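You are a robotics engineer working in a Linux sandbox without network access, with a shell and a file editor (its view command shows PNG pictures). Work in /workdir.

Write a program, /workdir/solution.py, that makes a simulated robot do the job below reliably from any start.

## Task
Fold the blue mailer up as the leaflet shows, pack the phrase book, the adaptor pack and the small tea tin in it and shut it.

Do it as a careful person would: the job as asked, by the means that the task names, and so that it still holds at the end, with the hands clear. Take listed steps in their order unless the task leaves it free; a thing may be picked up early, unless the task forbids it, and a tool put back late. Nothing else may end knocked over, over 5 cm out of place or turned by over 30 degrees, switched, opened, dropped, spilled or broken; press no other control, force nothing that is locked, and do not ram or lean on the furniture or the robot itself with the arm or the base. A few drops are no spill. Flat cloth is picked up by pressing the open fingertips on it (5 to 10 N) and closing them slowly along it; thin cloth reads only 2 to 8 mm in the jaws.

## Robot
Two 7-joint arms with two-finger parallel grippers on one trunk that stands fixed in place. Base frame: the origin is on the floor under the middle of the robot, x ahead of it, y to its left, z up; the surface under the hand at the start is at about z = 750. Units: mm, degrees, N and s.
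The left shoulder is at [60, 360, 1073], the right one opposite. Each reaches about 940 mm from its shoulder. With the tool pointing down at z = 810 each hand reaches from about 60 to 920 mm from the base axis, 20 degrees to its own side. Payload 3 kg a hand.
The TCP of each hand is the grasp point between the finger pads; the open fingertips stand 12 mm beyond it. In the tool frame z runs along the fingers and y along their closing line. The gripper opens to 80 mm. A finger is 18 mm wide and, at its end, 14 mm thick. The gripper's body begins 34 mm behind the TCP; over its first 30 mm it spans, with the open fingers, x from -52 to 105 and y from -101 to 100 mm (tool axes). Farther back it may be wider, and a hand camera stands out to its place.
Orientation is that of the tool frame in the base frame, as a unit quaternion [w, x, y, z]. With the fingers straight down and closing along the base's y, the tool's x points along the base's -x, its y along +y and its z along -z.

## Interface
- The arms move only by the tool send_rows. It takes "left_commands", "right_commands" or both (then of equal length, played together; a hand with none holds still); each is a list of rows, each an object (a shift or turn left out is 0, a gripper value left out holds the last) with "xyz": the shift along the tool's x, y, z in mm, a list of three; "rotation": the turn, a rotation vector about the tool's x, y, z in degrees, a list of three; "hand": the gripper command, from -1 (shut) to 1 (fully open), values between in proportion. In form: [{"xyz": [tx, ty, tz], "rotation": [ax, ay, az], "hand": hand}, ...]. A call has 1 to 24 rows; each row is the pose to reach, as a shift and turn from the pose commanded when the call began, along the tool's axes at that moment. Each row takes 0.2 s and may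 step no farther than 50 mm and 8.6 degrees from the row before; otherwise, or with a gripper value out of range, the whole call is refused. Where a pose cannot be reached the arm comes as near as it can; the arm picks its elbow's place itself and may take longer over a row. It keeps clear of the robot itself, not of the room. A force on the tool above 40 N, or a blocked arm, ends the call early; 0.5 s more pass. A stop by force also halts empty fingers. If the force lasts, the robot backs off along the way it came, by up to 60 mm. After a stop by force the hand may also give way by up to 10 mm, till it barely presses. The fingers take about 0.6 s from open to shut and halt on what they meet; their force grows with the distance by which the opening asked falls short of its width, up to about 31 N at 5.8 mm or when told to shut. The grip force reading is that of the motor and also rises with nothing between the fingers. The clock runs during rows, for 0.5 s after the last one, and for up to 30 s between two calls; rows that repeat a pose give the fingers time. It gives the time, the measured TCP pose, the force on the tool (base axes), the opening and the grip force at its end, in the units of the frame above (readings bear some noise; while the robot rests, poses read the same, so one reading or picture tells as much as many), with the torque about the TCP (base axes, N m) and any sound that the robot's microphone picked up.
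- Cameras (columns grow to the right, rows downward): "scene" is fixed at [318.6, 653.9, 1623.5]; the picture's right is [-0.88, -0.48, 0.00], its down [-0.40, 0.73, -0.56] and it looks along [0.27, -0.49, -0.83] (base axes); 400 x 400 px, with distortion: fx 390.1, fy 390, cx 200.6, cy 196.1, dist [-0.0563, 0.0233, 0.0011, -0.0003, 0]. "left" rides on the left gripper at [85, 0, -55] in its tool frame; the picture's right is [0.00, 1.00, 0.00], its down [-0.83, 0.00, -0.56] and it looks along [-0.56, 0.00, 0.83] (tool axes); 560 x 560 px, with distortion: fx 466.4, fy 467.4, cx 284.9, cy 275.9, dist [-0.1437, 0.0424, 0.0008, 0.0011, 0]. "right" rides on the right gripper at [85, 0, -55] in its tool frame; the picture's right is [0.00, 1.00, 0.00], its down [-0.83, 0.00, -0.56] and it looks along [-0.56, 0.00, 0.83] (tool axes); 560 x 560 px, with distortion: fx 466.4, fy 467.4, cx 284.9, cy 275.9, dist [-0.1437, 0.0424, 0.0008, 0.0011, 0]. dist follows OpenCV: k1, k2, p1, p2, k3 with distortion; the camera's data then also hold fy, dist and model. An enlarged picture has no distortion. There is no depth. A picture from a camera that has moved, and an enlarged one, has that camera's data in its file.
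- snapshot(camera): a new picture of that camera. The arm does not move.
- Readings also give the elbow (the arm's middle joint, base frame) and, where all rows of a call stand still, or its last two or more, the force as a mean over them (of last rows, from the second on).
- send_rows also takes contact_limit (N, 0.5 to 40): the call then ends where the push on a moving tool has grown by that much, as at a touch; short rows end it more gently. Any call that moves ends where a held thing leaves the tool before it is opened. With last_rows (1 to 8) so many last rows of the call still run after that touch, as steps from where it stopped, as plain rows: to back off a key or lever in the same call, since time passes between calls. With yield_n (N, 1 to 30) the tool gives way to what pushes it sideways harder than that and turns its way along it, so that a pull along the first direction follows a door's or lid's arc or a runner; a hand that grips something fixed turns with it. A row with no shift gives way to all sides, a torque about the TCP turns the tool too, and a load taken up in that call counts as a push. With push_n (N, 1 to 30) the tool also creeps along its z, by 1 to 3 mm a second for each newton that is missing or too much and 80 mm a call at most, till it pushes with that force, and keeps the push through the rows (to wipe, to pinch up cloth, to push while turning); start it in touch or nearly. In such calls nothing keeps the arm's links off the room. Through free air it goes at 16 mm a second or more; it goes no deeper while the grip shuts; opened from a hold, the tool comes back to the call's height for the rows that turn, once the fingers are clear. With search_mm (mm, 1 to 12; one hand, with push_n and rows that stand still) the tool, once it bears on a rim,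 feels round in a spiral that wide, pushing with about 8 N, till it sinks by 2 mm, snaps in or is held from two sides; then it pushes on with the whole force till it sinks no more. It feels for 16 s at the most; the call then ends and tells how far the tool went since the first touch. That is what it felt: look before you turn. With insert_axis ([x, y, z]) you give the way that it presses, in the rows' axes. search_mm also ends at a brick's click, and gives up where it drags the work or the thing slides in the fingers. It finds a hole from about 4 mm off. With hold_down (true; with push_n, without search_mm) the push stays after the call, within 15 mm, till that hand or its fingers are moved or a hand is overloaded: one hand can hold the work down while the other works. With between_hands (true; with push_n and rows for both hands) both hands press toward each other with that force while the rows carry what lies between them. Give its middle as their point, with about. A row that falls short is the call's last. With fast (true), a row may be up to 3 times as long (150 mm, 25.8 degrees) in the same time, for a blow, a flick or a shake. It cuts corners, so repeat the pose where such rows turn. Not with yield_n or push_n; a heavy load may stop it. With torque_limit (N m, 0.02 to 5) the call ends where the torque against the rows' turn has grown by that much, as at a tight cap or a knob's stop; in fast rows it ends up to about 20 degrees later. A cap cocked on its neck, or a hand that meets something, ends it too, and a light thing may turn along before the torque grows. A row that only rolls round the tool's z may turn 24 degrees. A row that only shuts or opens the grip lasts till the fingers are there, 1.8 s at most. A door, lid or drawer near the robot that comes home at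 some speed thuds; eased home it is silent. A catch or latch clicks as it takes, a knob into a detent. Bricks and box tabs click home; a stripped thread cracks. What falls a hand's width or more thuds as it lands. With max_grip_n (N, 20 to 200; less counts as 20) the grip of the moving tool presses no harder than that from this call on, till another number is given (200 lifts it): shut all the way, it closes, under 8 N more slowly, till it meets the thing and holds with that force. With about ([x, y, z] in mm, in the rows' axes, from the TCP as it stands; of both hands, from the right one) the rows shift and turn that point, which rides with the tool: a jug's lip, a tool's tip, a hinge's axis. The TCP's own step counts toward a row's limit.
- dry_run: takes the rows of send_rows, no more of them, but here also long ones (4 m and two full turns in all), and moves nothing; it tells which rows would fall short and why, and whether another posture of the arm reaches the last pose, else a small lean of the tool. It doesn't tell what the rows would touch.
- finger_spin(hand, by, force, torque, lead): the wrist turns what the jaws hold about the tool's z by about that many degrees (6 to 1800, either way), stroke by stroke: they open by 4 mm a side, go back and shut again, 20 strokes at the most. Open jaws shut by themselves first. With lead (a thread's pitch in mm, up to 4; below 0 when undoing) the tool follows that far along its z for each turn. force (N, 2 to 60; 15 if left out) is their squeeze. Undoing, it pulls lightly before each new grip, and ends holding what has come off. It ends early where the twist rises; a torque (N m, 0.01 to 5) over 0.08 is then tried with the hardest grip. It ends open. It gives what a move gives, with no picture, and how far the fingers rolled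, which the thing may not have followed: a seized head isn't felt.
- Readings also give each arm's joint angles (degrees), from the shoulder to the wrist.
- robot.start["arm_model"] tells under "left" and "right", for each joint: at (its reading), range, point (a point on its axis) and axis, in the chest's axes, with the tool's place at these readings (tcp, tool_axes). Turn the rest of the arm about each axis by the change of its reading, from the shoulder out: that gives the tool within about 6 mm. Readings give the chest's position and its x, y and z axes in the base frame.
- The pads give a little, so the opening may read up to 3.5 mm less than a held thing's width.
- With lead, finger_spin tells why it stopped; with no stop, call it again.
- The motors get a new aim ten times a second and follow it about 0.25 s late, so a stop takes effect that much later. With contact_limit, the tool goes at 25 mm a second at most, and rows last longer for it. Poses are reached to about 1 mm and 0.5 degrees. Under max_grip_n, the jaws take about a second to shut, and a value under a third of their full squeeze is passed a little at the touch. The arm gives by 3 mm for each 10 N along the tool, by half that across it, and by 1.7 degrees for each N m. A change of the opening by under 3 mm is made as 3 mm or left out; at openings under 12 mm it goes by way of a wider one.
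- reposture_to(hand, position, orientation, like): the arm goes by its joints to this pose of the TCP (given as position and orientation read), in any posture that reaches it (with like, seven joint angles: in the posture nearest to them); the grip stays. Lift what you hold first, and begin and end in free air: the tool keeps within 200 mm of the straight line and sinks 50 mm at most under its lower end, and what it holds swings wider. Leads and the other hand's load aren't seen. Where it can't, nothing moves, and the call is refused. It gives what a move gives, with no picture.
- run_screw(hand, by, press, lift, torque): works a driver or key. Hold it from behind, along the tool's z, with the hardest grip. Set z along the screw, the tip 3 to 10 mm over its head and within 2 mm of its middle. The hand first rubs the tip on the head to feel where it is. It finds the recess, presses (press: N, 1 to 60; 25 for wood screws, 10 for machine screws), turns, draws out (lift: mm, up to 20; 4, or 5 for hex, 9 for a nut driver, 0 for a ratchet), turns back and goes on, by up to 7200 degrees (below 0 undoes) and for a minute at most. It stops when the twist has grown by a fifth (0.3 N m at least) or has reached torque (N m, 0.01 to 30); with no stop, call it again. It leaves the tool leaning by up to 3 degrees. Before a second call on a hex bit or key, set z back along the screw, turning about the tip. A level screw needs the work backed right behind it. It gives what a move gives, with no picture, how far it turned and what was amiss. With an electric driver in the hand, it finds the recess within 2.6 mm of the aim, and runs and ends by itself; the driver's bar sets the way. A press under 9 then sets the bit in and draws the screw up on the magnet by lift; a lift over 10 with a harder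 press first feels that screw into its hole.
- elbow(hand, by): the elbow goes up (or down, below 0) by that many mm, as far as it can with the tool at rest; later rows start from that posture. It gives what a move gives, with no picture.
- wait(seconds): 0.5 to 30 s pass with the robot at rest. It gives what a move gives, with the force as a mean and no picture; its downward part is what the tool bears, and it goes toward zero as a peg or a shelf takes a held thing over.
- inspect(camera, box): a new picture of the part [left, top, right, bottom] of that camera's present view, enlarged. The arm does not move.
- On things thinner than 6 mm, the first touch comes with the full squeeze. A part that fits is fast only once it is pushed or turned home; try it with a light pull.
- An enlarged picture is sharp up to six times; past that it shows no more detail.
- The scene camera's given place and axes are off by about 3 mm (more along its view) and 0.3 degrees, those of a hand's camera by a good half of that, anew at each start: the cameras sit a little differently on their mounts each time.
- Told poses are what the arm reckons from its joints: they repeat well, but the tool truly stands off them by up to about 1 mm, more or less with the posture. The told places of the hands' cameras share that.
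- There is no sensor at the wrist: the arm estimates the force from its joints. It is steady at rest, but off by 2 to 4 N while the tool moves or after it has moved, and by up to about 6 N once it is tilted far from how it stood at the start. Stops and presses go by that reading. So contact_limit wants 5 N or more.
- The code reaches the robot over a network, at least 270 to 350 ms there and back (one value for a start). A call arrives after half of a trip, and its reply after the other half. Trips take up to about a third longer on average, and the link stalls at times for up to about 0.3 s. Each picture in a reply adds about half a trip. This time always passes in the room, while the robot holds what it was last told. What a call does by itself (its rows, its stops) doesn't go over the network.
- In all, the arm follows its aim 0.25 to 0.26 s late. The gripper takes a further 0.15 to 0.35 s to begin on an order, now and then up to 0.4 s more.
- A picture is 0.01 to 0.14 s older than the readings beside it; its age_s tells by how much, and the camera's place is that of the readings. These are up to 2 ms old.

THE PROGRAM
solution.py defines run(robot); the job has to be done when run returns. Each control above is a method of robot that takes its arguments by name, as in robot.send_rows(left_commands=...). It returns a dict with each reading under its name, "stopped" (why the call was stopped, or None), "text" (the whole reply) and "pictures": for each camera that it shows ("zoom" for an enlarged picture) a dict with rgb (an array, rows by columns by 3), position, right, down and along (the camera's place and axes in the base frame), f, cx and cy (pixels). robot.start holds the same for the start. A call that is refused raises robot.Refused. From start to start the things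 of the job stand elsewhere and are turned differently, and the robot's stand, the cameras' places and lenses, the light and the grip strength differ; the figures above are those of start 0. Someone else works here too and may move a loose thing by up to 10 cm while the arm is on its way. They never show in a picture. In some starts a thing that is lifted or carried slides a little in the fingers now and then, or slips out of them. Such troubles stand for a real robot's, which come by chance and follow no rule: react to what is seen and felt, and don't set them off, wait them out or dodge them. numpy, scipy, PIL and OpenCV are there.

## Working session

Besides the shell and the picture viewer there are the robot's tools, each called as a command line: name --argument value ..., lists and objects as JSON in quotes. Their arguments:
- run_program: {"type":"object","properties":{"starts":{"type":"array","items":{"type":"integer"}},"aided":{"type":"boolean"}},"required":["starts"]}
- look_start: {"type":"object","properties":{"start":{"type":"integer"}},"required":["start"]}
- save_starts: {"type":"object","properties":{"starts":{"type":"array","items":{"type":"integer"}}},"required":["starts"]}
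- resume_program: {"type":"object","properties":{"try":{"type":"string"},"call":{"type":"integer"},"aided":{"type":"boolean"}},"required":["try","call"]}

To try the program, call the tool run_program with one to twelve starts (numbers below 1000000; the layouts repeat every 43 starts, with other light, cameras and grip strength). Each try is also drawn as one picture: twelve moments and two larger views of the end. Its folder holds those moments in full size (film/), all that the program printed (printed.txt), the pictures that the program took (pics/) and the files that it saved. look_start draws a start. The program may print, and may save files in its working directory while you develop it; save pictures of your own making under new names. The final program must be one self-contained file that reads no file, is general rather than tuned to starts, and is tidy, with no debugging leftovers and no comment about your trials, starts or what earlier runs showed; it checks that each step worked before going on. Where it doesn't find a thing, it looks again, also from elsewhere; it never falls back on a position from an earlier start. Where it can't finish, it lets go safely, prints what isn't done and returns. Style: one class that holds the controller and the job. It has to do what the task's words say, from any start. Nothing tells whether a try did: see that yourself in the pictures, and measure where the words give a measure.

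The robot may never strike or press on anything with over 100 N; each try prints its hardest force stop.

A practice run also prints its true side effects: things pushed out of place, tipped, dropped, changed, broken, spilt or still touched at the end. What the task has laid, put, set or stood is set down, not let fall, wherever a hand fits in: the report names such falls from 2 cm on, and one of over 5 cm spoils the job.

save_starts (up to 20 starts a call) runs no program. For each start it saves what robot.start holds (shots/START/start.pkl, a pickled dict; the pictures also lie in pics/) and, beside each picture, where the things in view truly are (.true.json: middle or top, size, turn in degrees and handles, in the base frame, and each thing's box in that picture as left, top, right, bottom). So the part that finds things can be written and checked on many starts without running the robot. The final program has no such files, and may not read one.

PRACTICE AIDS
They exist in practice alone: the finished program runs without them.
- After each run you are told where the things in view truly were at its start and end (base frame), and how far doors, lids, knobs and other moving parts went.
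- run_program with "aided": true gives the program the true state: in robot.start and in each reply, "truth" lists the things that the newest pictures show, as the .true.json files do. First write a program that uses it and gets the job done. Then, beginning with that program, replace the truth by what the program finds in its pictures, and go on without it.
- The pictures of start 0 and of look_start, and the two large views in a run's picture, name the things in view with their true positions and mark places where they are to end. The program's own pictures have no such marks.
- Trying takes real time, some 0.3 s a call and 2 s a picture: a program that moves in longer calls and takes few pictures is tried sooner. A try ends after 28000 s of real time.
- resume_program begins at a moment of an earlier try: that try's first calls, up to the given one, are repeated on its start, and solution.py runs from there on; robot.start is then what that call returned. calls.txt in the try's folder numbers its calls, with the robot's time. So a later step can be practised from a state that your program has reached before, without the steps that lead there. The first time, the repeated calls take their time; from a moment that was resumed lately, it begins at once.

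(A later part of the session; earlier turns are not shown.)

```bash
cd /workdir; cat src/g_lid.py src/y_run.py src/z_dev.py tmp/mk.py tmp/lg.sh
```

```text
    # ------------------------------------------------------------------ lid

    def roll_wing(self, hand):
        """Pinch a wing of the lid and roll it inward about its crease."""
        if hand == 'right':
            self.clamp_against(hand)
        else:
            self.clamp_for_lid()
        s, lid = SIDES[hand], self.state['back'] + self.state['lid']

        def pose(angle):
            along = s * X * cos(angle) + rising(lid + 90) * sin(angle)
            R = tool_axes(-rising(lid) * cos(25) - along * sin(25), along * cos(25) - rising(lid) * sin(25))
            return self.at(LID_HINGE + s * 82 * X + 80 * rising(lid) + 34 * along, R, TCP)

        first = self.state[f'{hand} wing']
        self.hover(hand, self.drawn_back(pose(first), 70), width=40)
        self.move(hand, pose(first), step=15)
        self.pinch(hand, 'wing')
        self.expect({f'{hand} wing': 64, 'lid': self.state['lid']})
        self.move(hand, *map(pose, sweep(first, 112, 20)))
        self.wait(4)
        self.move(hand, *map(pose, sweep(112, 70, 6)))
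        self.grip(hand, 20)
        self.move(hand, self.drawn_back(pose(70), 110))
        self.look(hand, focus=(0, 50, 30))

    def clamp_for_lid(self):
        if self.holding['right'] != ('front', 42):
            self.let_go('right')
            self.let_go('left')
            self.look('left', 'right')
            self.clamp('right', 42, 16)
            self.look('left', focus=(0, 50, 30))

    def roll_tuck(self):
        """Pinch the tuck and fold it far over, letting the lid lean back to make room for the hand."""
        self.clamp_for_lid()

        def pose(lid, tuck, back=0):
            point = LID_HINGE - 50 * X + LID_LENGTH * rising(lid) + (48 + back) * rising(lid + tuck)
            return self.at(point, tool_axes(-rising(lid + tuck), -X) @ rotation(Y * -18), TCP)

        lid, tuck = self.state['back'] + self.state['lid'], self.state['tuck']
        self.hover('left', pose(lid, tuck + 20, 60), width=50)
        self.move('left', pose(lid, tuck + 8, 20), pose(lid, tuck), step=15)
        self.pinch('left', 'tuck')
        self.expect({'lid': -30, 'tuck': 71})
        stations = np.array([(lid, tuck), (60, max(tuck, 50)), (40, 95), (22, 123)])
        self.move('left', *(pose(*angles) for a, b in zip(stations, stations[1:]) for angles in sweep(a, b, 8)))
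        self.wait(5)
        self.move('left', *(pose(*angles) for angles in sweep(stations[-1], (75, 72), 11)))
        self.wait(2)
        self.grip('left', 20)
        self.move('left', pose(75, 72, 50), self.shifted(pose(75, 72, 50), -60, 0, 40))
        self.look('left', focus=(0, 50, 30))

    def beside_lid(self, hand, lid, depth, width, gap=0):
        """Jaws from the side, one finger behind the lid and one in front of its wing."""
        s, along, inward = SIDES[hand], rising(lid), rising(lid + 90)
        middle = -s * X * cos(17) + inward * sin(17)
        across = inward * cos(17) + s * X * sin(17)
        R = tool_axes(middle * sin(72) - along * cos(72), -along * sin(72) - middle * cos(72))
        point = LID_HINGE + s * (82 - depth) * X + 68 * along - inward * (HALF + gap) + across * width / 2
        return self.at(point, R, TIP, width)

    def set_wings(self):
        """Fold both wings till they stay square, and swing the lid forward by them."""
        self.let_go('right')
        self.look('left', 'right', focus=(0, 50, 30))
        lid = self.state['back'] + self.state['lid']

        def both(stations, down=0):
            return {hand: [self.shifted(self.beside_lid(hand, *station), 0, 0, -down) for station in stations]
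                    for hand in SIDES}

        def outside(hand, lid):
            s, pose = SIDES[hand], self.beside_lid(hand, lid, -45, 40, 6)
            high = Pose(self.shifted(pose, s * 40, -20, 110).p, self.at(TCP, aim(90 - 90 * s, 30)).R, 40)
            return [high, self.shifted(pose, s * 20, 0, 50), pose]

        for hand in SIDES:
            self.hover(hand, *outside(hand, lid))
        self.expect({'left wing': 95, 'right wing': 95, 'lid': 22})
        self.move_both(both([(lid, depth, 40, 6) for depth in np.linspace(-40, 28, 12)]))
        self.move_both(both([(lid, 28, width, gap) for width, gap in ((36, 4), (32, 2), (28, 1), (24, 0), (20, 0),
                                                                      (16, 0), (16, 0))]))
        self.move_both(both([(angle, 28, 16) for angle in sweep(lid, 138, 18)], down=3))
        self.wait(4)
        self.move_both(both([(angle, 28, 16) for angle in sweep(138, 114, 6)], down=1))
        self.move_both(both([(114, *station) for station in ((28, 24, 1), (28, 30, 3), (10, 32, 4), (-45, 32, 6))]),
                       step=10)
        self.move_both({hand: outside(hand, 114)[1::-1] for hand in SIDES})
        self.look('left', 'right', focus=(0, 20, 30))

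    def astride_tuck(self, lid, tuck):
        """Jaws round the tuck's crease: one fingertip on the tuck, the other on or above the lid."""
        half = (180 - tuck) / 2
        width = 56 * sin(half) + CARD * cos(half)
        pointing = max(lid + 180 - half, 270)
        point = LID_HINGE + LID_LENGTH * rising(lid) + 28 * rising(lid + tuck) + HALF * rising(lid + tuck - 90)
        return self.over_lid(point + rising(pointing + 90) * width / 2, pointing, width)

    def over_lid(self, point, pointing, width):
        down = rising(pointing)
        return self.at(point, tool_axes(down * sin(80) - X * cos(80), X * sin(80) + down * cos(80)), TIP, width)

    def shut(self):
        """Steer the tuck in behind the front wall and press the lid home; the left hand backs the box."""
        lid, tuck = min(self.state['back'] + self.state['lid'], 134), self.state['tuck']

        def backstop(gap, z):
            return self.at((-15, 58 + gap, z), aim(90, 36), (-8.5, 0, 11), 60)

        def pressing(lid, width, half):
            pointing = lid + 180 - half
            point = LID_HINGE + (LID_LENGTH - 28) * rising(lid) + HALF * rising(lid - 90)
            return self.over_lid(point - rising(pointing + 90) * width / 2, pointing, width)

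        self.park('right')
        self.hover('left', self.at((-150, 130, 200), aim(150, 30)), backstop(40, 120), backstop(10, 40))
        self.holding['left'] = 'behind'
        self.move('left', backstop(0.5, 40), step=3)
        first = self.astride_tuck(lid, tuck)
        self.hover('right', self.shifted(first, 0, 0, 90), self.shifted(first, 0, 0, 15))
        self.expect({'lid': 90, 'tuck': 88})
        stations = np.array([(lid, tuck), (136, 88), (140, 122), (165, 122)])
        self.move('right', first, step=4)
        for a, b in zip(stations, stations[1:]):
            self.move('right', *(self.astride_tuck(*angles) for angles in sweep(a, b, 10)))
        self.move('right', *(pressing(165, *jaws) for jaws in sweep((30, 29), (42, 66), 7)))
        self.move('right', *(pressing(angle, 42, min(angle - 100, 78)) for angle in sweep(165, 187, 8)))
        self.move('right', self.shifted(self.target['right'], 0, 0, 90))
        self.let_go('left')
        self.move('left', self.at((-150, 130, 200), aim(150, 30)))
        self.look('left', 'right')

    # ------------------------------------------------------------------ the job

    def back_off(self):
        """After trouble: free both hands, whatever they touch."""
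        for hand in SIDES:
            for _ in range(2):
                try:
                    self.settle(hand)
                    self.let_go(hand, anyhow=True)
                    pose = self.measured(hand)
                    self.move(hand, Pose(vec(*pose.p[:2], max(pose.p[2], TABLE + 200)), pose.R))
                    self.park(hand)
                    break
                except (RuntimeError, self.robot.Refused):
                    continue

    def ensure(self, goal, done, step, tries=4):
        """Repeat a step till its result shows; tell whether it did."""
        for _ in range(tries):
            try:
                if self.troubled:
                    self.troubled = False
                    self.back_off()
                    self.look_again()
                if done():
                    return True
                step()
            except (RuntimeError, self.robot.Refused) as trouble:
                print(f'{goal}: {trouble}')
                self.troubled = True
        return not self.troubled and done()

    def look_again(self):
        if any(self.state[key] for key in JOINTS):
            self.unsure = self.loose_joints()
            self.look('left', 'right')
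        else:
            self.find_blank()

    def goals(self):
        """The job in its order: each goal, how to tell that it is reached, and the step toward it."""
        angle = self.state

        def at_work_place():
            return np.hypot(angle['x'] - self.work_x, angle['y'] - WORK_Y) < 14 and abs(angle['yaw']) < 6

        def survey():
            self.park('right')
            self.find_blank()
            self.choose_work_place()

        yield 'find the blank', lambda: self.work_x is not None, survey
        yield 'bring the blank to the work place', at_work_place, self.drag, 12
        yield 'check the cameras', lambda: self.mount_doubt < 1, self.calibrate
        yield 'lift the front wall', lambda: angle['front'] > 15, self.lift_front
        yield 'fold the front wall', lambda: angle['front'] > 60, self.fold_front
        yield 'lift the lid', lambda: self.point('tuck', 0, 278)[2] > 35, self.lift_lid
        yield 'pull the back wall up', lambda: angle['back'] > 25, self.pull_back_wall
        yield 'fold the back wall', lambda: angle['back'] > 58, self.fold_back
        yield 'stand both walls upright', lambda: angle['front'] > 82, self.set_walls
        yield 'turn the mailer', lambda: abs(angle['yaw'] + 90) < 8, self.turn_round
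        for hand, walls in (('left', ('front', 'back')), ('right', ('back', 'front'))):
            for wall in walls:
                yield (f'fold the {hand} {wall} ear', lambda: angle[f'{hand} {wall} ear'] > 65,
                       lambda: self.fold_ear(hand, wall))
            yield (f'lift the {hand} side', lambda: self.point(f'{hand} inner', 215 * SIDES[hand], 0)[2] > 14,
                   lambda: self.lift_side(hand))
            yield f'lock the {hand} side', lambda: hand in self.locked, lambda: self.roll_side(hand)
        for hand in ('right', 'left'):
            yield f'fold the {hand} wing', lambda: angle[f'{hand} wing'] > 48, lambda: self.roll_wing(hand)
        yield 'fold the tuck', lambda: angle['tuck'] > 55, self.roll_tuck
        yield ('set the wings', lambda: min(angle['left wing'], angle['right wing']) > 87 and angle['lid'] > 8,
               self.set_wings)
        yield 'shut the lid', lambda: angle['lid'] > 85, self.shut

    def run(self):
        for goal in self.goals():
            if not self.ensure(*goal):
                print(f'Not done: could not {goal[0]}, nor do what follows it.')
                break
        else:
            print('The mailer is folded, packed and shut.')
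        self.back_off()


def run(robot):
    MailerJob(robot).run()


# ---------------------------------------------------------------------- development only
import pickle, sys, time, copy
SHORT = {'front': 'fw', 'back': 'bw', 'lid': 'l', 'tuck': 'tf', **{f'{h} {a}': h[0] + b for h in SIDES for a, b in (
    ('front ear', 'fe'), ('back ear', 'be'), ('wall', 'ow'), ('top', 'wt'), ('inner', 'iw'), ('wing', 'lw'))}}
LONG = {v: k for k, v in SHORT.items()}
RESUME = None
UNTIL = None
HOOK = None


class Spy:
    def __init__(s, robot):
        s.r, s.start, s.Refused, s.n, s.T, s.job, s.pics = robot, robot.start, robot.Refused, 0, {}, None, {}
        s.f = open('dev.txt', 'w'); s.t = 0; s.now = {}; s.track = []

    def log(s, *a):
        print(*a, file=s.f, flush=True)

    def truth(s, r):
        s.now = {}
        for t in r.get('truth') or []:
            n = t['name']
            if n == 'blue mailer': s.now.update(x=t['centre'][0], y=t['centre'][1], yaw=t['yaw'], z=t['centre'][2] - 751, tilt=t['tilt'])
            elif 'now' in t and n.startswith('blue mailer '): s.now[LONG[''.join(w[0] for w in n.split()[2:])]] = t['now']
            elif n in ('phrase book', 'adaptor pack', 'small tea tin', 'gift tray'): s.now[n] = t
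        s.T.update(s.now)

    def __getattr__(s, k):
        def call(**kw):
            f, chain = sys._getframe(1), []
            while f and f.f_code.co_name not in ('ensure', 'run'):
                if f.f_code.co_name not in ('move', 'move_both', 'hover', '<lambda>', '<listcomp>'):
                    chain.append(f'{f.f_code.co_name}:{f.f_lineno}')
                f = f.f_back
            s.n += 1
            try:
                r = getattr(s.r, k)(**kw)
            except s.Refused as e:
                s.log(s.n, 'REFUSED', '<'.join(chain[:2]), e); raise
            s.truth(r); j = s.job
            if k == 'snapshot':
                s.pics[kw['camera']] = dict(pic=r['pictures'][kw['camera']], reading={a: b for a, b in j.reading.items() if a not in ('pictures', 'truth')}, truth=dict(s.T), n=s.n)
                pickle.dump({**s.pics[kw['camera']], 'hand': kw['camera'], 'state': dict(j.state), 'unsure': set(j.unsure), 'chain': chain, 'doubt': j.mount_doubt}, open(f'pic{s.n:03d}.pkl', 'wb'))
                return r
            s.t = r['time_s']; M = rotation(Z * j.state['yaw']); g = lambda v: ','.join('%.0f' % x for x in v); out = []
            for h in SIDES:
                rows = kw.get(h + '_commands'); F = M.T @ vec(*r[h + '_wrist_force'])
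                if rows:
                    e = vec(*r[h + '_position']) - (j.target[h].p + j.target[h].R @ vec(*rows[-1]['xyz']))
                    out.append(f"{h[0].upper()}{len(rows)} e{g(M.T @ e)} F{g(F)} w{r[h + '_width']:.1f} g{r[h + '_grasp_force']:.0f}")
                elif np.linalg.norm(F) > 4: out.append(f'{h[0]}F{g(F)}')
            T = s.now
            tr = ''
            if 'x' in T: tr = g([*(M.T @ vec(T['x'] - j.state['x'], T['y'] - j.state['y'], T['z'])), (T['yaw'] - j.state['yaw'] + 180) % 360 - 180, T['tilt']])
            tr += ' ' + ' '.join(f'{SHORT[a]}={T[a]:.0f}' for a in JOINTS if abs(T.get(a, 0)) > 1.5 and not (a.split()[0] in j.locked and not a.endswith('wing')))
            if k in ('reposture_to', 'elbow'): out.append(g(j.reading[kw['hand'] + '_joint angles']) + ' > ' + g(r[kw['hand'] + '_joint angles']))
            extra = [l[:160] for l in r['text'].split('\n') if 'heard' in l or 'short by' in l]
            s.log(s.n, f'{s.t:.0f}s', '<'.join(chain[:2]), k if k != 'send_rows' else '', *out, '|', tr, *extra, *(['STOP', r['stopped'][:150]] if r['stopped'] else []))
            s.track.append(dict(n=s.n, chain=chain, T=dict(s.T), state=dict(j.state), reading={a: b for a, b in r.items() if a not in ('pictures', 'truth', 'text')}))
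            return r
        return call


class Dev(MailerJob):
    KEEP = ('state', 'unsure', 'mount_doubt', 'holding', 'locked', 'work_x', 'troubled', 'target', 'packed')

    def __init__(s, robot):
        spy = Spy(robot); super().__init__(spy); spy.job = s; s.marks = {}; spy.truth(robot.start)
        if RESUME:
            for k, v in RESUME['vars'].items():
                if k == 'target': v = {h: Pose(np.array(p[0]), np.array(p[1]), p[2]) for h, p in v.items()}
                setattr(s, k, v)
            spy.n = RESUME['n']; spy.T.update(RESUME['T'])
            if 'left_position' not in s.reading: s.reading = robot.wait(seconds=0.5); spy.n += 1

    def fit(s, views, start, *a, **k):
        t0 = time.process_time(); state, share = super().fit(views, start, *a, **k); T = s.robot.T
        if 'x' in T:
            d = rotation(Z * T['yaw']).T @ vec(state['x'] - T['x'], state['y'] - T['y'], 0)
            err = '%.1f,%.1f,%.1f ' % (d[0], d[1], (state['yaw'] - T['yaw'] + 180) % 360 - 180)
            err += ' '.join(f'{SHORT[a]}={state[a]:.0f}/{T.get(a, np.nan):.0f}' for a in JOINTS if a in s.unsure or abs(state[a] - T.get(a, state[a])) > 2.5)
        else: err = '%.0f,%.0f,%.0f ' % (state['x'], state['y'], state['yaw']) + ' '.join(f'{SHORT[a]}={state[a]:.0f}' for a in JOINTS if abs(state[a]) > 1)
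        s.robot.log(f'   FIT {s.robot.n} {"".join(v.hand[0] for v in views)} share {share:.2f} {err} ({time.process_time() - t0:.1f}s)')
        return state, share

    def goals(s):
        skip = RESUME and RESUME['goal']
        for goal in super().goals():
            if skip and goal[0] != skip: continue
            skip = None
            if goal[0] == UNTIL: s.save(goal[0]); raise SystemExit
            def step(goal=goal):
                s.save(goal[0]); s.robot.log('##', goal[0], 'after call', s.robot.n, *(','.join('%.0f' % v for v in s.reading[h + '_joint angles']) for h in SIDES)); goal[2]()
            yield (goal[0], goal[1], step, *goal[3:])

    def save(s, goal):
        v = {k: copy.deepcopy(getattr(s, k)) for k in s.KEEP if hasattr(s, k)}
        v['target'] = {h: (p.p.tolist(), p.R.tolist(), p.width) for h, p in v['target'].items()}
        s.marks[s.robot.n] = dict(goal=goal, n=s.robot.n, vars=v, T=dict(s.robot.T))
        pickle.dump(s.marks, open('marks.pkl', 'wb'))


def run(robot):
    job = Dev(robot)
    try:
        HOOK(job) if HOOK else job.run()
    except SystemExit:
        pass
    finally:
        pickle.dump(job.robot.track, open('track.pkl', 'wb'))
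        print('calls', job.robot.n, 'time', job.robot.t)
"""mk.py [final] [from=RUN:call|RUN:goal-substring] [until=goal] [hook=file] -> solution.py"""
import sys,glob,pickle,numpy as np
np.set_printoptions(legacy='1.25') if np.__version__[0]=='2' else None
kw=dict((a.split('=',1)+[''])[:2] for a in sys.argv[1:])
src=''.join(open(f).read() for f in sorted(glob.glob('/workdir/src/[a-y]_*.py')))
if 'final' not in kw:
    dev=open('/workdir/src/z_dev.py').read()
    if 'from' in kw:
        run,key=kw['from'].split(':'); d=glob.glob(f'/workdir/runs/{int(run):03d}_*')[0]; M=pickle.load(open(d+'/marks.pkl','rb'))
        m=M[int(key)] if key.isdigit() else next(v for v in M.values() if key in v['goal'])
        if 'goal' in kw: m['goal']=kw['goal']
        dev=dev.replace('RESUME = None',f'RESUME = pickle.loads({pickle.dumps(m)!r})'); print('resume',d.split('/')[-1],'call',m['n'],m['goal'])
    if 'until' in kw: dev=dev.replace('UNTIL = None',f'UNTIL = {kw["until"]!r}')
    if 'hook' in kw: dev=dev.replace('HOOK = None',open(kw['hook']).read())
    src+=dev
open('/workdir/solution.py','w').write(src); compile(src,'s','exec')
#!/bin/bash
# lg.sh RUN [from] [to]   (env S=start suffix, W=width, ALL=1, K=keep regex)
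f=$(ls -d /workdir/runs/$(printf %03d $1)_*${S}| head -1)/dev.txt
awk -v a=${2:-0} -v b=${3:-99999} -v all=${ALL:-0} -v k="${K:-.}" '{ if ($1 ~ /^[0-9]+$/) n=$1; if (n<a || n>b) next; if ($0 ~ /STOP|short by|REFUSED|heard|^##/) {print; next}; if (!all && $3 ~ /^(park|overhead|look|let_go|back_off|pin|unwind|wait|calibrate)[:_]/) next; if ($0 ~ k) print }' $f | sed 's/<step:[0-9]*//; s/  */ /g; s/-0,/0,/g; s/,-0 /,0 /g; s/ ([0-9.]*s)$//; s/stopped in //; s/ (the readings are.*//; s/ out of reach, approached as far as the arm can//' | uniq | cut -c1-${W:-170}
```

```bash
cd /workdir; python tmp/mk.py from=74:125 until="set the wings"
```

```text
resume 074_start27 call 125 turn the mailer
```

resume_program --try "074_start27" --call 125 --aided true

```text
start 27: the program ran to its end; ended at 586 s after 147 calls; force stops 3, the hardest at 46 N; side effects: none; picture: runs/083_start27/film.png
truly, at the start (base frame, mm): blue mailer middle [538.0, -7.0, 751.0], turned -91.0 degrees; phrase book middle [520.0, -345.0, 762.0], turned 121.0 degrees; blue mailer inside top [542.0, -7.0, 753.0], turned -91.0 degrees; adaptor pack middle [604.0, -299.0, 763.0], turned 114.0 degrees; small tea tin middle [676.0, -260.0, 762.0], turned 118.0 degrees; gift tray middle [589.0, -308.0, 754.0], turned 118.0 degrees; blue mailer right inner wall middle [533.0, -194.0, 751.0], turned to 0.0 degrees (shut 90.0, open 0.0); blue mailer left outer wall middle [541.0, 115.0, 751.0], turned to -0.0 degrees (shut 90.0, open 0.0); blue mailer right wall top middle [534.0, -162.0, 751.0], turned to 0.0 degrees (shut 90.0, open 0.0); blue mailer left back ear middle [625.0, 105.0, 751.0], turned to 0.0 degrees (shut 90.0, open 0.0); blue mailer left wall top middle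 [541.0, 147.0, 751.0], turned to 0.0 degrees (shut 90.0, open 0.0); blue mailer left inner wall middle [542.0, 179.0, 751.0], turned to 0.0 degrees (shut 90.0, open 0.0); blue mailer right front ear middle [451.0, -120.0, 751.0], turned to -0.0 degrees (shut 90.0, open 0.0); blue mailer left front ear middle [456.0, 110.0, 751.0], turned to -0.0 degrees (shut 90.0, open 0.0); blue mailer right outer wall middle [535.0, -130.0, 751.0], turned to -0.0 degrees (shut 90.0, open 0.0); blue mailer back wall middle [623.0, -10.0, 751.0], turned to -0.0 degrees (shut 90.0, open 0.0)
truly, at the end (base frame, mm): blue mailer middle [454.0, 192.0, 751.0], turned -77.0 degrees; phrase book middle [520.0, -345.0, 762.0], turned 121.0 degrees; blue mailer inside top [458.0, 193.0, 753.0], turned -77.0 degrees; adaptor pack middle [604.0, -299.0, 763.0], turned 114.0 degrees; small tea tin middle [676.0, -260.0, 762.0], turned 118.0 degrees; gift tray middle [589.0, -308.0, 754.0], turned 118.0 degrees; blue mailer right inner wall middle [496.0, 10.0, 753.0], turned to 0.1 degrees (shut 90.0, open 0.0); blue mailer left lid wing middle [516.0, 313.0, 860.0], turned to 0.1 degrees (shut 90.0, open 0.0); blue mailer right front ear middle [422.0, 67.0, 779.0], turned to -0.7 degrees (shut 90.0, open 0.0); blue mailer right wall top middle [489.0, 41.0, 752.0], turned to 0.1 degrees (shut 90.0, open 0.0); blue mailer left inner wall middle [428.0, 303.0, 823.0], turned to 14.5 degrees (shut 90.0, open 0.0); blue mailer left wall top middle [424.0, 321.0, 797.0], turned to 65.7 degrees (shut 90.0, open 0.0); blue mailer right lid wing middle [563.0, 112.0, 859.0], turned to -1.0 degrees (shut 90.0, open 0.0); blue mailer right outer wall middle [481.0, 73.0, 752.0], turned to 0.8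 degrees (shut 90.0, open 0.0); blue mailer right back ear middle [538.0, 94.0, 779.0], turned to -0.1 degrees (shut 90.0, open 0.0); blue mailer left outer wall middle [428.0, 303.0, 773.0], turned to 46.2 degrees (shut 90.0, open 0.0)
truly, parts that move: blue mailer right inner wall turns from 90 (shut) to 0 (open) degrees: 0 at the start, 0 to 0.1 on the way, 0.1 at the end; blue mailer left outer wall turns from 90 (shut) to 0 (open) degrees: -0 at the start, -0.3 to 89 on the way, 46.2 at the end; blue mailer right wall top turns from 90 (shut) to 0 (open) degrees: 0 at the start, 0 to 0.1 on the way, 0.1 at the end; blue mailer left back ear turns from 90 (shut) to 0 (open) degrees: 0 at the start, -19.1 to 137.6 on the way, 79.3 at the end; blue mailer left wall top turns from 90 (shut) to 0 (open) degrees: 0 at the start, 0 to 119 on the way, 65.7 at the end; blue mailer left inner wall turns from 90 (shut) to 0 (open) degrees: 0 at the start, -9.6 to 78.2 on the way, 14.5 at the end; blue mailer right front ear turns from 90 (shut) to 0 (open) degrees: -0 at the start, -14.3 to 0.1 on the way, -0.7 at the end; blue mailer left front ear turns from 90 (shut) to 0 (open) degrees: -0 at the start, -14.3 to 139.8 on the way, 81.6 at the end
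lock the left side: stopped in row 3 (left hand): the force on the tool passed its limit at 41 N (the readings are from after the stop); the commanded pose is now the measured one
lock the left side: stopped in row 3 (left hand): the force on the tool passed its limit at 46 N (the readings are from after the stop); the commanded pose is now the measured one
lock the left side: stopped in row 6 (left hand): the force on the tool passed its limit at 40 N (the readings are from after the stop); the commanded pose is now the measured one
Not done: could not lock the left side, nor do what follows it.
calls 272 time 585.8
```

```bash
cd /workdir; W=200 tmp/lg.sh 83 125 215
```

```text
127 296s clamp:673<turn_round:706 R12 e0,0,-1 F0,0,-1 w30.4 g0 | 1,-1,0,0,0 fw=85 bw=82 l=-15 tf=-15 rbe=-7
128 298s clamp:674<turn_round:706 elbow 20,45,31,88,-7,60,-130 > 26,42,23,88,0,60,-134 | 1,-1,0,0,0 fw=85 bw=82 l=-15 tf=-15 rbe=-7
129 299s clamp:675<turn_round:706 R2 e0,0,0 F0,0,-1 w30.4 g0 | 1,-1,0,0,0 fw=85 bw=82 l=-15 rbe=-7
130 301s clamp:677<turn_round:706 R3 e-1,0,-1 F0,0,1 w30.4 g0 | 1,-1,0,0,0 fw=85 bw=82 l=-15 rbe=-7
131 302s grip:273<pinch:278 R1 e-1,0,-1 F0,0,1 w2.8 g29 | 1,0,1,0,0 fw=85 bw=82 l=-15 rbe=-7
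132 304s clamp:681<turn_round:706 R4 e0,0,3 F-1,-2,7 w2.8 g29 | 2,0,0,0,0 fw=88 bw=81 l=-15 rbe=-7
133 305s turn_round:712 R2 e0,-1,0 F1,0,0 w2.8 g29 | -8,1,1,88,0 fw=88 bw=81 l=-15 rbe=-7
134 311s turn_round:713 R23 e0,0,-1 F-1,0,2 w2.8 g29 | 2,-1,1,0,0 fw=88 bw=77 l=-15 rbe=-7
136 313s grip:273<let_go:602 R1 e0,0,-1 F0,0,0 w24.8 g0 | 2,0,0,0,0 fw=85 bw=76 l=-15 rbe=-7
 FIT 140 lr share 0.82 -1.0,-2.3,0.3 fw=85/85 bw=75/76 l=-13/-15 tf=-18/-15 lbe=0/-7 rbe=0/-7
## fold the left front ear after call 140 -22,-14,13,144,16,52,-108 42,6,-2,123,12,45,-58
 FIT 143 lr share 0.82 -0.9,-2.3,0.4 l=-13/-15 tf=-19/-15 lbe=0/-7 rbe=0/-7
144 323s clamp:673<clamp_against:872 R5 e1,0,0 F0,-1,-1 w29.8 g0 | 1,2,0,0,0 fw=85 bw=76 l=-15 rbe=-7
145 324s clamp:674<clamp_against:872 elbow 46,22,12,128,37,9,-70 > 46,22,12,128,37,9,-70 | 1,2,0,0,0 fw=85 bw=76 l=-15 rbe=-7
146 325s clamp:675<clamp_against:872 R2 e0,1,0 F0,-2,0 w29.8 g0 | 1,2,0,0,0 fw=85 bw=76 l=-15 rbe=-7
147 327s clamp:677<clamp_against:872 R3 e0,0,0 F0,-1,0 w29.8 g0 | 1,2,0,0,0 fw=85 bw=76 l=-15 rbe=-7
148 328s grip:273<pinch:278 R1 e0,0,0 F-1,-1,-1 w2.8 g29 | 1,0,1,1,0 fw=85 bw=76 l=-16 rbe=-7
149 330s clamp:681<clamp_against:872 R4 e0,1,4 F0,-2,7 w2.8 g28 | 0,0,1,1,0 fw=88 bw=76 l=-15 rbe=-7
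 FIT 151 l share 0.82 -2.0,-1.9,-0.2 tf=-20/-15 lbe=0/-7 rbe=0/-7
152 335s fold_ear:897 L13 e-1,-1,0 F-1,0,0 w0.0 g22 rF1,-3,9 | 2,2,1,0,0 fw=88 bw=76 rbe=-7
153 337s fold_ear:898 L4 e0,0,0 F-1,1,0 w0.0 g21 rF1,-1,8 | 2,2,0,0,0 fw=88 bw=76 rbe=-7
154 341s fold_ear:900 L16 e0,0,0 F-1,1,-1 w0.0 g22 rF0,-1,7 | 2,2,0,0,0 fw=88 bw=76 lfe=140 lbe=-7 rbe=-7
156 350s fold_ear:902 L9 e0,0,-1 F-1,-1,-1 w0.0 g22 rF0,0,7 | 2,2,1,0,0 fw=88 bw=76 lfe=82 rbe=-7
 FIT 158 l share 0.78 -1.9,-1.4,-0.3 l=-13/-15 tf=-19/-15 lfe=80/82 lbe=0/-7 rbe=0/-7
## fold the left back ear after call 158 -13,-14,4,144,14,52,-108 38,35,20,122,39,4,-77
159 357s fold_ear:895 L7 e0,-1,0 F-1,1,0 w59.6 g0 rF-2,-1,7 | 2,1,0,0,0 fw=88 lfe=82 lbe=-7 rbe=-7
160 358s fold_ear:898 L4 e0,0,1 F-1,0,-1 w59.6 g0 rF-2,-1,6 | 2,1,1,0,0 fw=88 bw=76 lfe=82 lbe=-7
161 364s fold_ear:900 L24 e-1,0,0 F-3,0,0 w22.0 g1 rF0,-1,7 | 2,1,1,-1,0 fw=88 bw=78 l=-15 lfe=82 lbe=128
162 365s fold_ear:900 L1 e-1,0,1 F-2,-1,0 w22.0 g0 rF1,-2,9 | 2,2,0,-1,0 fw=88 bw=76 l=-15 lfe=82 lbe=138
164 376s fold_ear:902 L11 e0,0,0 F0,1,-1 w21.8 g0 rF0,-1,7 | 2,1,1,0,0 fw=88 bw=72 lfe=82 lbe=79 rbe=-7
 FIT 166 l share 0.86 -1.5,-1.4,-0.3 tf=-19/-15 lbe=79/79 rbe=0/-7
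## lift the left side after call 166 -6,-14,-3,145,12,52,-107 38,35,19,122,39,4,-77
167 384s lift_edge:738<lift_side:913 L17 e-1,0,0 F-1,-1,0 w0.0 g21 rF-1,0,7 | 2,1,1,0,0 fw=88 bw=72 lfe=82 rbe=-7
168 387s lift_edge:739<lift_side:913 L7 e0,0,2 F-1,-2,6 w0.0 g20 rF-1,0,8 | 2,1,1,0,0 fw=88 bw=72 lfe=82 rbe=-7
169 388s lift_edge:743<lift_side:913 L1 e0,0,0 F-2,-1,1 w0.0 g21 rF0,-1,7 | 2,1,1,0,0 fw=88 bw=72 lfe=82 rbe=-7
170 389s lift_edge:743<lift_side:913 L1 e0,0,1 F-2,-1,1 w0.0 g21 rF-1,0,7 | 2,1,1,0,0 fw=88 bw=72 lfe=82 rbe=-7
171 390s lift_edge:743<lift_side:913 L1 e0,0,1 F-2,-1,0 w0.0 g21 rF-1,0,7 | 2,1,1,0,0 fw=88 bw=72 lfe=82 rbe=-7
172 392s lift_edge:747<lift_side:913 L5 e0,0,0 F-2,-1,0 w0.0 g21 rF1,0,7 | 2,1,1,0,0 fw=88 bw=72 lfe=82 lbe=79 rbe=-7
173 396s lift_edge:748<lift_side:913 L16 e1,0,1 F-2,-1,1 w0.0 g20 rF0,-1,5 | 3,1,0,0,0 fw=88 lfe=82 lbe=79 lwt=22 rbe=-7
175 400s lift_side:916 L6 e0,0,0 F-1,-1,0 w0.0 g21 rF-1,0,5 | 2,1,1,0,0 fw=88 bw=72 lfe=82 lwt=22 rbe=-7
 FIT 177 l share 0.87 -1.6,-1.7,-0.3 tf=-19/-15 lwt=10/22 liw=12/-1 rbe=0/-7
## lock the left side after call 177 -4,-15,-4,145,11,52,-106 38,35,20,122,39,4,-77
179 407s grip:273<let_go:602 R1 e0,0,0 F0,0,-1 w24.8 g0 | 1,1,0,0,0 fw=85 bw=72 l=-15 lfe=82 lbe=79 rbe=-7
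181 411s hold_back_wall:695<roll_side:922 R6 e-1,0,0 F0,0,-1 w49.8 g0 | 1,1,0,0,0 fw=85 bw=72 l=-15 tf=-15 rbe=-7
182 413s hold_back_wall:697<roll_side:922 R6 e1,0,0 F-1,-1,-1 w19.8 g0 | 2,2,3,1,3 fw=85 bw=72 l=-15 tf=-15 rbe=-5
183 415s grip:273<pinch:278 R1 e1,0,0 F0,-1,0 w2.8 g29 | 2,2,1,1,0 fw=85 bw=75 l=-22 tf=-15 rlw=-9
184 417s hold_back_wall:699<roll_side:922 R7 e0,1,5 F2,0,8 w2.8 g29 | 1,-1,1,1,1 fw=85 bw=90 l=-22 tf=-15 rlw=-9
 FIT 186 l share 0.80 -0.0,-1.2,0.3 fw=85/85 bw=87/90 l=-17/-22 tf=-18/-15 lwt=10/22 liw=11/-1 rlw=0/-9
187 423s roll_side:946 L14 e-1,-1,0 F-1,-1,-1 w0.0 g23 rF1,0,7 | 0,1,2,1,1 bw=90 lfe=82 lwt=22 rbe=2 rlw=-8
188 425s roll_side:947 L6 e0,1,0 F-1,0,1 w0.0 g23 rF0,1,7 | 0,0,2,1,1 bw=90 lbe=79 lwt=22 rbe=2 rlw=-8
189 428s roll_side:950 L13 e0,1,0 F-2,0,2 w50.0 g0 rF0,0,8 | 0,0,2,1,1 lfe=88 lbe=89 low=81 lwt=49 liw=9 rbe=2 rlw=-8
190 430s roll_side:952 L6 e-1,1,1 F-1,0,2 w62.2 g0 rF0,0,8 | 0,0,2,1,1 lfe=87 lbe=88 low=76 lwt=87 liw=11 rbe=2 rlw=-8
191 432s roll_side:953 L6 e-2,2,2 F-2,-1,6 w35.2 g3 rF-1,0,9 | 0,0,0,1,0 lfe=100 lbe=89 low=83 lwt=87 liw=15 rbe=2 rlw=-8
192 434s roll_side:955 L3 e-1,2,4 F0,-1,14 w34.4 g6 rF-2,1,8 | 0,0,0,1,0 lfe=106 lbe=89 low=86 lwt=78 liw=31 rbe=2 rlw=-8
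193 437s roll_side:956 L8 e3,3,4 F6,0,9 w21.0 g14 rF-2,0,7 | -1,1,0,0,0 fw=86 lfe=89 lbe=90 low=89 lwt=96 liw=64 rlw=-8
194 438s grip:273<roll_side:957 L1 e3,3,4 F4,0,9 w19.8 g25 rF-2,0,7 | -1,1,0,0,0 fw=86 lfe=89 lbe=90 low=89 lwt=93 liw=70 rlw=-8
195 440s grip:273<roll_side:958 L1 e2,3,4 F5,-1,9 w19.6 g16 rF-2,0,7 | -1,1,0,0,0 fw=86 lfe=89 lbe=89 low=89 lwt=91 liw=72 rlw=-8
196 442s roll_side:960 L8 e3,3,14 F0,-7,38 w20.2 g18 rF-3,0,7 | -1,1,0,0,0 fw=86 lfe=89 lbe=89 low=89 lwt=90 liw=73 rlw=-8
197 444s roll_side:961 L4 e2,3,3 F4,2,6 w19.6 g17 rF-3,-1,8 | -1,0,0,0,0 fw=86 lfe=89 lbe=89 low=89 lwt=88 liw=77 rlw=-8
198 447s grip:273<roll_side:962 L1 e3,2,4 F-1,0,1 w24.0 g0 rF0,0,8 | -1,0,1,0,0 fw=86 lfe=89 lbe=89 low=89 lwt=83 liw=78 rlw=-8
199 448s roll_side:963 L2 e-1,1,0 F-1,0,0 w23.8 g0 rF-1,-3,7 | -1,0,3,1,1 lfe=86 lbe=88 low=67 lwt=58 liw=47 rbe=2 rlw=-8
200 449s grip:273<roll_side:964 L1 e-1,1,0 F-1,-1,-1 w0.0 g23 rF-1,-3,7 | -1,-1,3,1,1 lfe=84 lbe=87 low=54 lwt=61 liw=50 rbe=2 rlw=-8
201 452s roll_side:965 L10 e1,1,8 F2,-6,21 w0.0 g23 rF-4,-2,8 | -1,0,0,1,0 lfe=89 lbe=87 low=57 lwt=54 liw=64 rbe=2 rlw=-8
202 454s roll_side:966 L2 e-1,2,0 F0,0,0 w0.0 g22 rF1,-1,6 | -1,0,2,1,1 lfe=83 lbe=86 low=50 lwt=53 liw=44 rbe=2 rlw=-8
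 FIT 205 l share 0.64 1.7,-1.1,0.3 bw=87/90 l=-19/-22 lbe=80/86 low=48/50 lwt=89/53 liw=75/44 rlw=0/-8
 FIT 205 l share 0.65 1.7,-1.1,0.3 bw=87/90 l=-19/-22 lbe=80/86 low=48/50 lwt=89/53 liw=76/44 rlw=0/-8
 FIT 205 l share 0.57 -10.0,-2.0,0.5 bw=87/90 l=-17/-22 lbe=81/86 low=98/50 lwt=88/53 liw=103/44 rlw=0/-8
 FIT 205 l share 0.74 2.2,-1.2,0.3 l=-20/-22 lfe=77/83 low=48/50 lwt=88/53 liw=0/44 rlw=0/-8
## lock the left side after call 205 23,-17,-32,145,2,51,-98 29,41,16,112,40,15,-89
 FIT 208 l share 0.72 2.1,-1.1,0.3 l=-20/-22 lfe=77/83 lwt=88/53 liw=-1/44 rlw=0/-8
 FIT 208 l share 0.74 2.4,-1.1,0.3 l=-20/-22 lfe=74/83 lbe=90/86 lwt=88/53 liw=-8/44 rlw=0/-8
209 468s roll_side:946 L14 e0,0,0 F0,0,-1 w0.0 g22 rF-1,-1,6 | -2,1,2,0,1 lfe=82 low=49 lwt=53 liw=44 rbe=2 rlw=-8
210 469s roll_side:947 L4 e0,0,0 F-1,-1,0 w0.0 g22 rF0,-1,6 | -2,1,2,0,1 lfe=82 lbe=86 low=49 lwt=53 liw=44 rbe=2 rlw=-8
211 473s roll_side:950 L13 e0,0,0 F-2,-1,-2 w50.2 g0 rF1,-1,6 | -2,1,2,0,1 lfe=82 lbe=86 low=49 lwt=53 liw=44 rbe=3 rlw=-8
212 475s roll_side:952 L6 e-1,1,2 F-5,0,6 w62.4 g1 rF-2,-2,8 | -1,1,0,0,0 lfe=82 lbe=86 low=48 lwt=74 liw=43 rbe=2 rlw=-8
213 477s roll_side:953 L6 e-4,2,9 F-14,-6,29 w34.4 g3 rF3,1,8 | 1,2,0,0,0 lfe=98 lbe=92 low=67 lwt=109 liw=-7 rbe=3 rlw=-7
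214 478s roll_side:955 L3 e-6,3,17 F-4,-2,8 w31.6 g0 | 2,3,1,0,0 lfe=86 lbe=88 low=67 lwt=97 liw=7 rbe=3 rlw=-7 STOP row 3 (left hand): the force on the tool passed its limit at 41 N
```

```bash
cd /workdir; ls runs/083_start27 runs/083_start27/film runs/083_start27/pics | head -100; sed -n 1,60p tmp/vt.py; grep -n "def side" -A32 tmp/st.py | head -120
```

```text
runs/083_start27:
calls.txt
dev.txt
film
film.png
marks.pkl
pic139.pkl
pic140.pkl
pic142.pkl
pic143.pkl
pic151.pkl
pic158.pkl
pic166.pkl
pic177.pkl
pic186.pkl
pic205.pkl
pic208.pkl
pic226.pkl
pic227.pkl
pic233.pkl
pic251.pkl
pic252.pkl
pic258.pkl
pics
printed.txt
solution.py
track.pkl

runs/083_start27/film:
00_0s.png
01_29s.png
02_60s.png
03_85s.png
04_110s.png
05_142s.png
06_187s.png
07_232s.png
08_299s.png
09_376s.png
10_493s.png
11_586s.png

runs/083_start27/pics:
159_right.json
159_right.png
175_left.json
175_left.png
176_right.json
176_right.png
178_left.json
178_left.png
179_right.json
179_right.png
187_left.json
187_left.png
196_left.json
196_left.png
205_left.json
205_left.png
217_left.json
217_left.png
227_left.json
227_left.png
247_left.json
247_left.png
250_left.json
250_left.png
270_left.json
270_left.png
271_right.json
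271_right.png
277_left.json
277_left.png
296_left.json
296_left.png
297_right.json
297_right.png
304_left.json
304_left.png
"""offline vision helpers"""
import sys,pickle,json,time,numpy as np,cv2,glob
G={}
exec(''.join(open(f).read() for f in sorted(glob.glob('/workdir/src/[a-y]_*.py'))),G)
globals().update({k:v for k,v in G.items() if k[0]!='_'})
class Shot:
    def __init__(s,reading,pic): s.start=reading; s.pic=pic
    def snapshot(s,camera): return {'pictures':{camera:s.pic}}
def view_of(reading,pic,hand):
    j=MailerJob(Shot(reading,pic)); return j,j.picture(hand)
def overlay(j,v,st,gain=190):
    im=np.clip(v.rgb**.7*gain*(.6+.4*v.known[...,None]),0,255).astype(np.uint8); m=j.match_edges(v,st,3); R,t=j.frames(st)
    P=j.project(v,st,np.einsum('nij,nj->ni',R[RIM_PANEL],RIM_POINT)+t[RIM_PANEL])
    for p,u,c in zip(P,m['usable'],m['close']):
        if u: cv2.circle(im,tuple(np.int32(np.round(p))),1,(0,255,0) if c else (255,0,0),-1)
        elif 0<=p.min() and p.max()<599: im[int(p[1]+.5),int(p[0]+.5)]=(255,255,0)
    return im
def save(ims,n=3,name='/workdir/tmp/o.png',size=None):
    if size: ims=[cv2.resize(i,(size,size),interpolation=cv2.INTER_AREA) for i in ims]
    ims=ims+[ims[0]*0]*(-len(ims)%n if len(ims)>n else 0)
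    cv2.imwrite(name,np.vstack([np.hstack(ims[i:i+n]) for i in range(0,len(ims),n)])[...,::-1])
87:def side1(c,h,s):
88-    c.truth(); R=c.tool(-90,0,-s*1.5); F=(0,s*14.5,12); n='lr'[s>0]; c.expect(skip='fw '+n+'iw')
89-    c.go(h,c.at(s*225,0,70,R,F),c.at(s*225,0,15,R,F),w=0); c.go(h,c.at(s*223,0,.6,R,F),step=4); d=4
90-    c.go(h,c.at(s*(215-d),0,.6,R,F),step=3,tag='push')
91-    def arc(p):
92-        b=min(p*.4,8); v=59*D(b)+7*D(b+p/2)+56*D(b+p); v*=1-d/np.linalg.norm(v)
93-        return c.at(s*(93+v[0]),0,.6+v[1],R,F)
94-    c.go(h,*[arc(p) for p in np.linspace(0,30,9)[1:]],tag='p30'); c.go(h,*[arc(p) for p in np.linspace(30,70,9)[1:]],tag='p70'); c.wait(h,1,'')
95-    c.go(h,arc(55),arc(40),arc(25),c.at(s*240,0,45,R,F),tag='off'); c.expect(**{n+'wt':10,n+'iw':10})
96:def side2(c,h,s):
97-    c.truth(); n='lr'[s>0]; q=lambda k:c.Q.get(n+k,0); c.expect(skip='fw '+' '.join(n+k for k in ('ow','wt','iw')))
98-    def I(v,t,w): return c.at(s*v[0],-5,v[1],c.tool(-90,0,-s*t),(0,s*(w/2+14.5),12),w)
99-    def O(v,t,w): return c.at(s*v[0],-5,v[1],c.tool(-90,0,-s*t),(0,-s*w/2,12),w)
100-    def P(b,p,t,w,r=44):
101-        K=A(93,1.45)+59*D(b)+7*D(b+p/2); v=K+56*D(b+p)+1.45*D(b+p-90)-(56-r)*D(max(b+p,90-t)); v[1]=max(v[1],3+(29+w)*sin(t))
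102-        return I(v,t,w)
103-    b0,p0=q('ow'),q('wt')+q('iw'); a=P(b0,p0,15,0)
104-    c.go(h,(a[0]+c.M@A(s*14,0,15),a[1],0),(a[0]+c.M@A(s*14,0,0),a[1],0),a,step=10,tag='under')
105-    c.go(h,*[P(b,np.interp(b,(b0,40),(p0,45)),15,0) for b in np.linspace(b0,50,8)[1:]],tag='o50')
106-    c.go(h,*[P(b,45,15,w) for b,w in zip(np.linspace(50,90,7)[1:],(0,10,20,30,40,50))],tag='o90')
107-    c.go(h,*[P(90,p,15,w,36) for p,w in ((50,56),(56,62),(64,62),(72,62),(80,62),(85,62))],tag='p85')
108-    c.go(h,*[O((x,z),15,w) for x,z,w in ((122,49,57),(117,48,52),(112,48,47),(107,48,42),(102,48,38),(99,48,34))],tag='in')
109-    c.go(h,O((96,42),15,32),step=3,tag='over')
110-    c.go(h,O((95,30),10,30),O((95,21),5,26),step=5,tag='down')
111-    R=c.tool(-90); V=lambda z:c.at(s*89.7,-5,z,R)
112-    c.go(h,O((95,21),0,18),V(21),step=5,tag='close'); c.grip(h,0,'pinch',n=3,max_grip_n=200); c.grip(h,0,max_grip_n=20)
113-    c.go(h,V(9),step=1.5,tag='click'); c.go(h,V(20),step=3); c.grip(h,24,max_grip_n=200); c.go(h,V(72)); c.grip(h,0)
114-    c.go(h,V(62),V(53),step=2,tag='seat'); c.go(h,V(100),tag='done'); c.expect(skip='fw',**{n+'ow':90,n+'wt':90,n+'iw':90})
115-def park(c,h):
116-    p,R,w=c.P[h]; sg=1 if h=='left' else -1
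117-    c.go(h,(A(p[0],p[1],max(p[2],900)),R),(A(400,c.o[1]+sg*360,930),DOWN))
118-def unclamp(c,g):
119-    c.go(g,c.cl(0),step=3); c.grip(g,26,'unclamp'); p,R,w=c.P[g]; c.go(g,(p-70*R[:,2],R)); c.expect(skip='')
120-def backhold(c,g,s,N=6):
121-    c.truth(); b=c.Q['bw']; c.expect(skip='lr'[s>0]+'be')
122-    P=lambda a,t,d=(0,0,0),w=None: c.at(*(A(s*128,56.5+30*cos(a),1.45+30*sin(a))+d),c.M@rx(-t)@c.M.T@c.tool(90-90*s,25),(0,0,0),w)
123-    t=min(90-b,15)
124-    c.go(g,P(b,0,(s*60,-60,110),50),P(b,0,(s*45,-12,20)),tag='near'); c.go(g,P(b,0,(0,-12,0)),P(b,t,w=20),step=20,tag='fork'); c.grip(g,0,'pinch',max_grip_n=200)
125-    c.cl=lambda dz=0:P(90,0,(0,0,dz)); c.expect(bw=90); c.go(g,P((b+90)/2,t/2,(0,0,-1)),c.cl(-2),step=3,tag='up'); c.go(g,c.cl(-N),step=2,tag='bear')
126-def squeeze(c,top=148):
127-    c.truth(); F=(-8.5,0,11); c.expect(skip='tf l llw rlw')
128-    def P(k,b,d=(0,0)):
--
163:def side(c,s,a,r,w,clear=0,dz=0): return wedge(c,HINGE+A(s*82,0,dz)+68*V(a),V(a),A(-s,0,0),V(a+90),17,72,r,w,clear)
164-def capture(c,end=134):
165-    c.truth(); a0=90+c.Q['l']; c.expect(skip='llw rlw')
166-    for h,s in (('left',-1),('right',1)):
167-        p,R,w=side(c,s,a0,-45,40,6); c.go(h,(p+c.M@A(s*40,-20,110),c.tool(90-90*s,30),40),(p+c.M@A(s*20,0,50),R),(p,R),tag='side'); c.post()
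168-    two=lambda L,tag,**k:c.go2([side(c,-1,*v) for v in L],[side(c,1,*v) for v in L],tag,**k)
169-    two([(a0,r,40,6) for r in np.linspace(-40,28,12)],'in')
170-    two([(a0,28,w,k) for w,k in ((36,4),(32,2),(28,1),(24,0),(20,0),(20,0))],'fold')
171-    c.go2(*[[side(c,s,a0,28,20)[:2]+(0,)]*3 for s in (-1,1)],'pinch',max_grip_n=200)
172-    if c.dry:
173-        for h in c.P: c.grip(h,20)
174-    for p,q in ((a0,95),(95,115),(115,end)):
175-        c.expect(skip='llw rlw l tf'); c.go2(*[[side(c,s,a,28,20,0,-2)[:2] for a in np.linspace(p,q,7)[1:]] for s in (-1,1)],'a%d'%q)
176-    c.expect(l=end-90,skip='llw rlw'); c.post()
177-def leave(c,h,s,a):
178-    c.go(h,*[side(c,s,a,28,w,k) for w,k in ((24,1),(28,2),(30,3))],side(c,s,a,10,32,4),side(c,s,a,-40,32,6),step=10,tag='leave')
179-    p,R,w=c.P[h]; c.go(h,(p+c.M@A(s*20,0,50),R),(p+c.M@A(s*50,0,130),c.tool(90-90*s,30)))
180-def shut(c,a0=134,x=0):
181-    h='right'; leave(c,h,1,a0); c.expect(rlw=88,skip='llw tf')
182-    def P(a,r,w,k=0,half=25,d=(0,0,0)):
183-        p,R,w=wedge(c,HINGE+A(x,0,0)+109.5*V(a)+d,A(1,0,0),-V(a),V(a+90),half,80,r,w,k,1); return p,R,w
184-    c.go(h,P(a0,-30,45,5,d=(20,-10,50)),P(a0,-30,45,5),tag='front'); c.post()
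185-    c.go(h,*[P(a0,r,45,k) for r,k in zip(np.linspace(-25,28,8),(5,5,5,5,4,3,2,1))],tag='in')
186-    c.go(h,*[P(a0,28,w) for w in (41,37,33,29,25,25)],tag='fold')
187-    leave(c,'left',-1,a0); c.expect(skip='llw rlw tf l')
188-    for p,q in ((a0,150),(150,163)): c.go(h,*[P(a,28,25) for a in np.linspace(p,q,6)[1:]],tag='a%d'%q)
189-    c.post(); c.go(h,*[P(163,28,w,0,f) for w,f in zip(np.linspace(25,42,8)[1:],np.linspace(25,65,8)[1:])],tag='free')
190-    c.go(h,*[P(a,28,42,0,65+(a-163)*.8) for a in (166,169,172,175,178)],tag='a178')
191-    for a in (181,184,187): c.go(h,P(a,28,42,0,78),tag='a%d'%a)
192-    p,R,w=c.P[h]; c.go(h,(p+A(0,0,60),R),tag='up')
```

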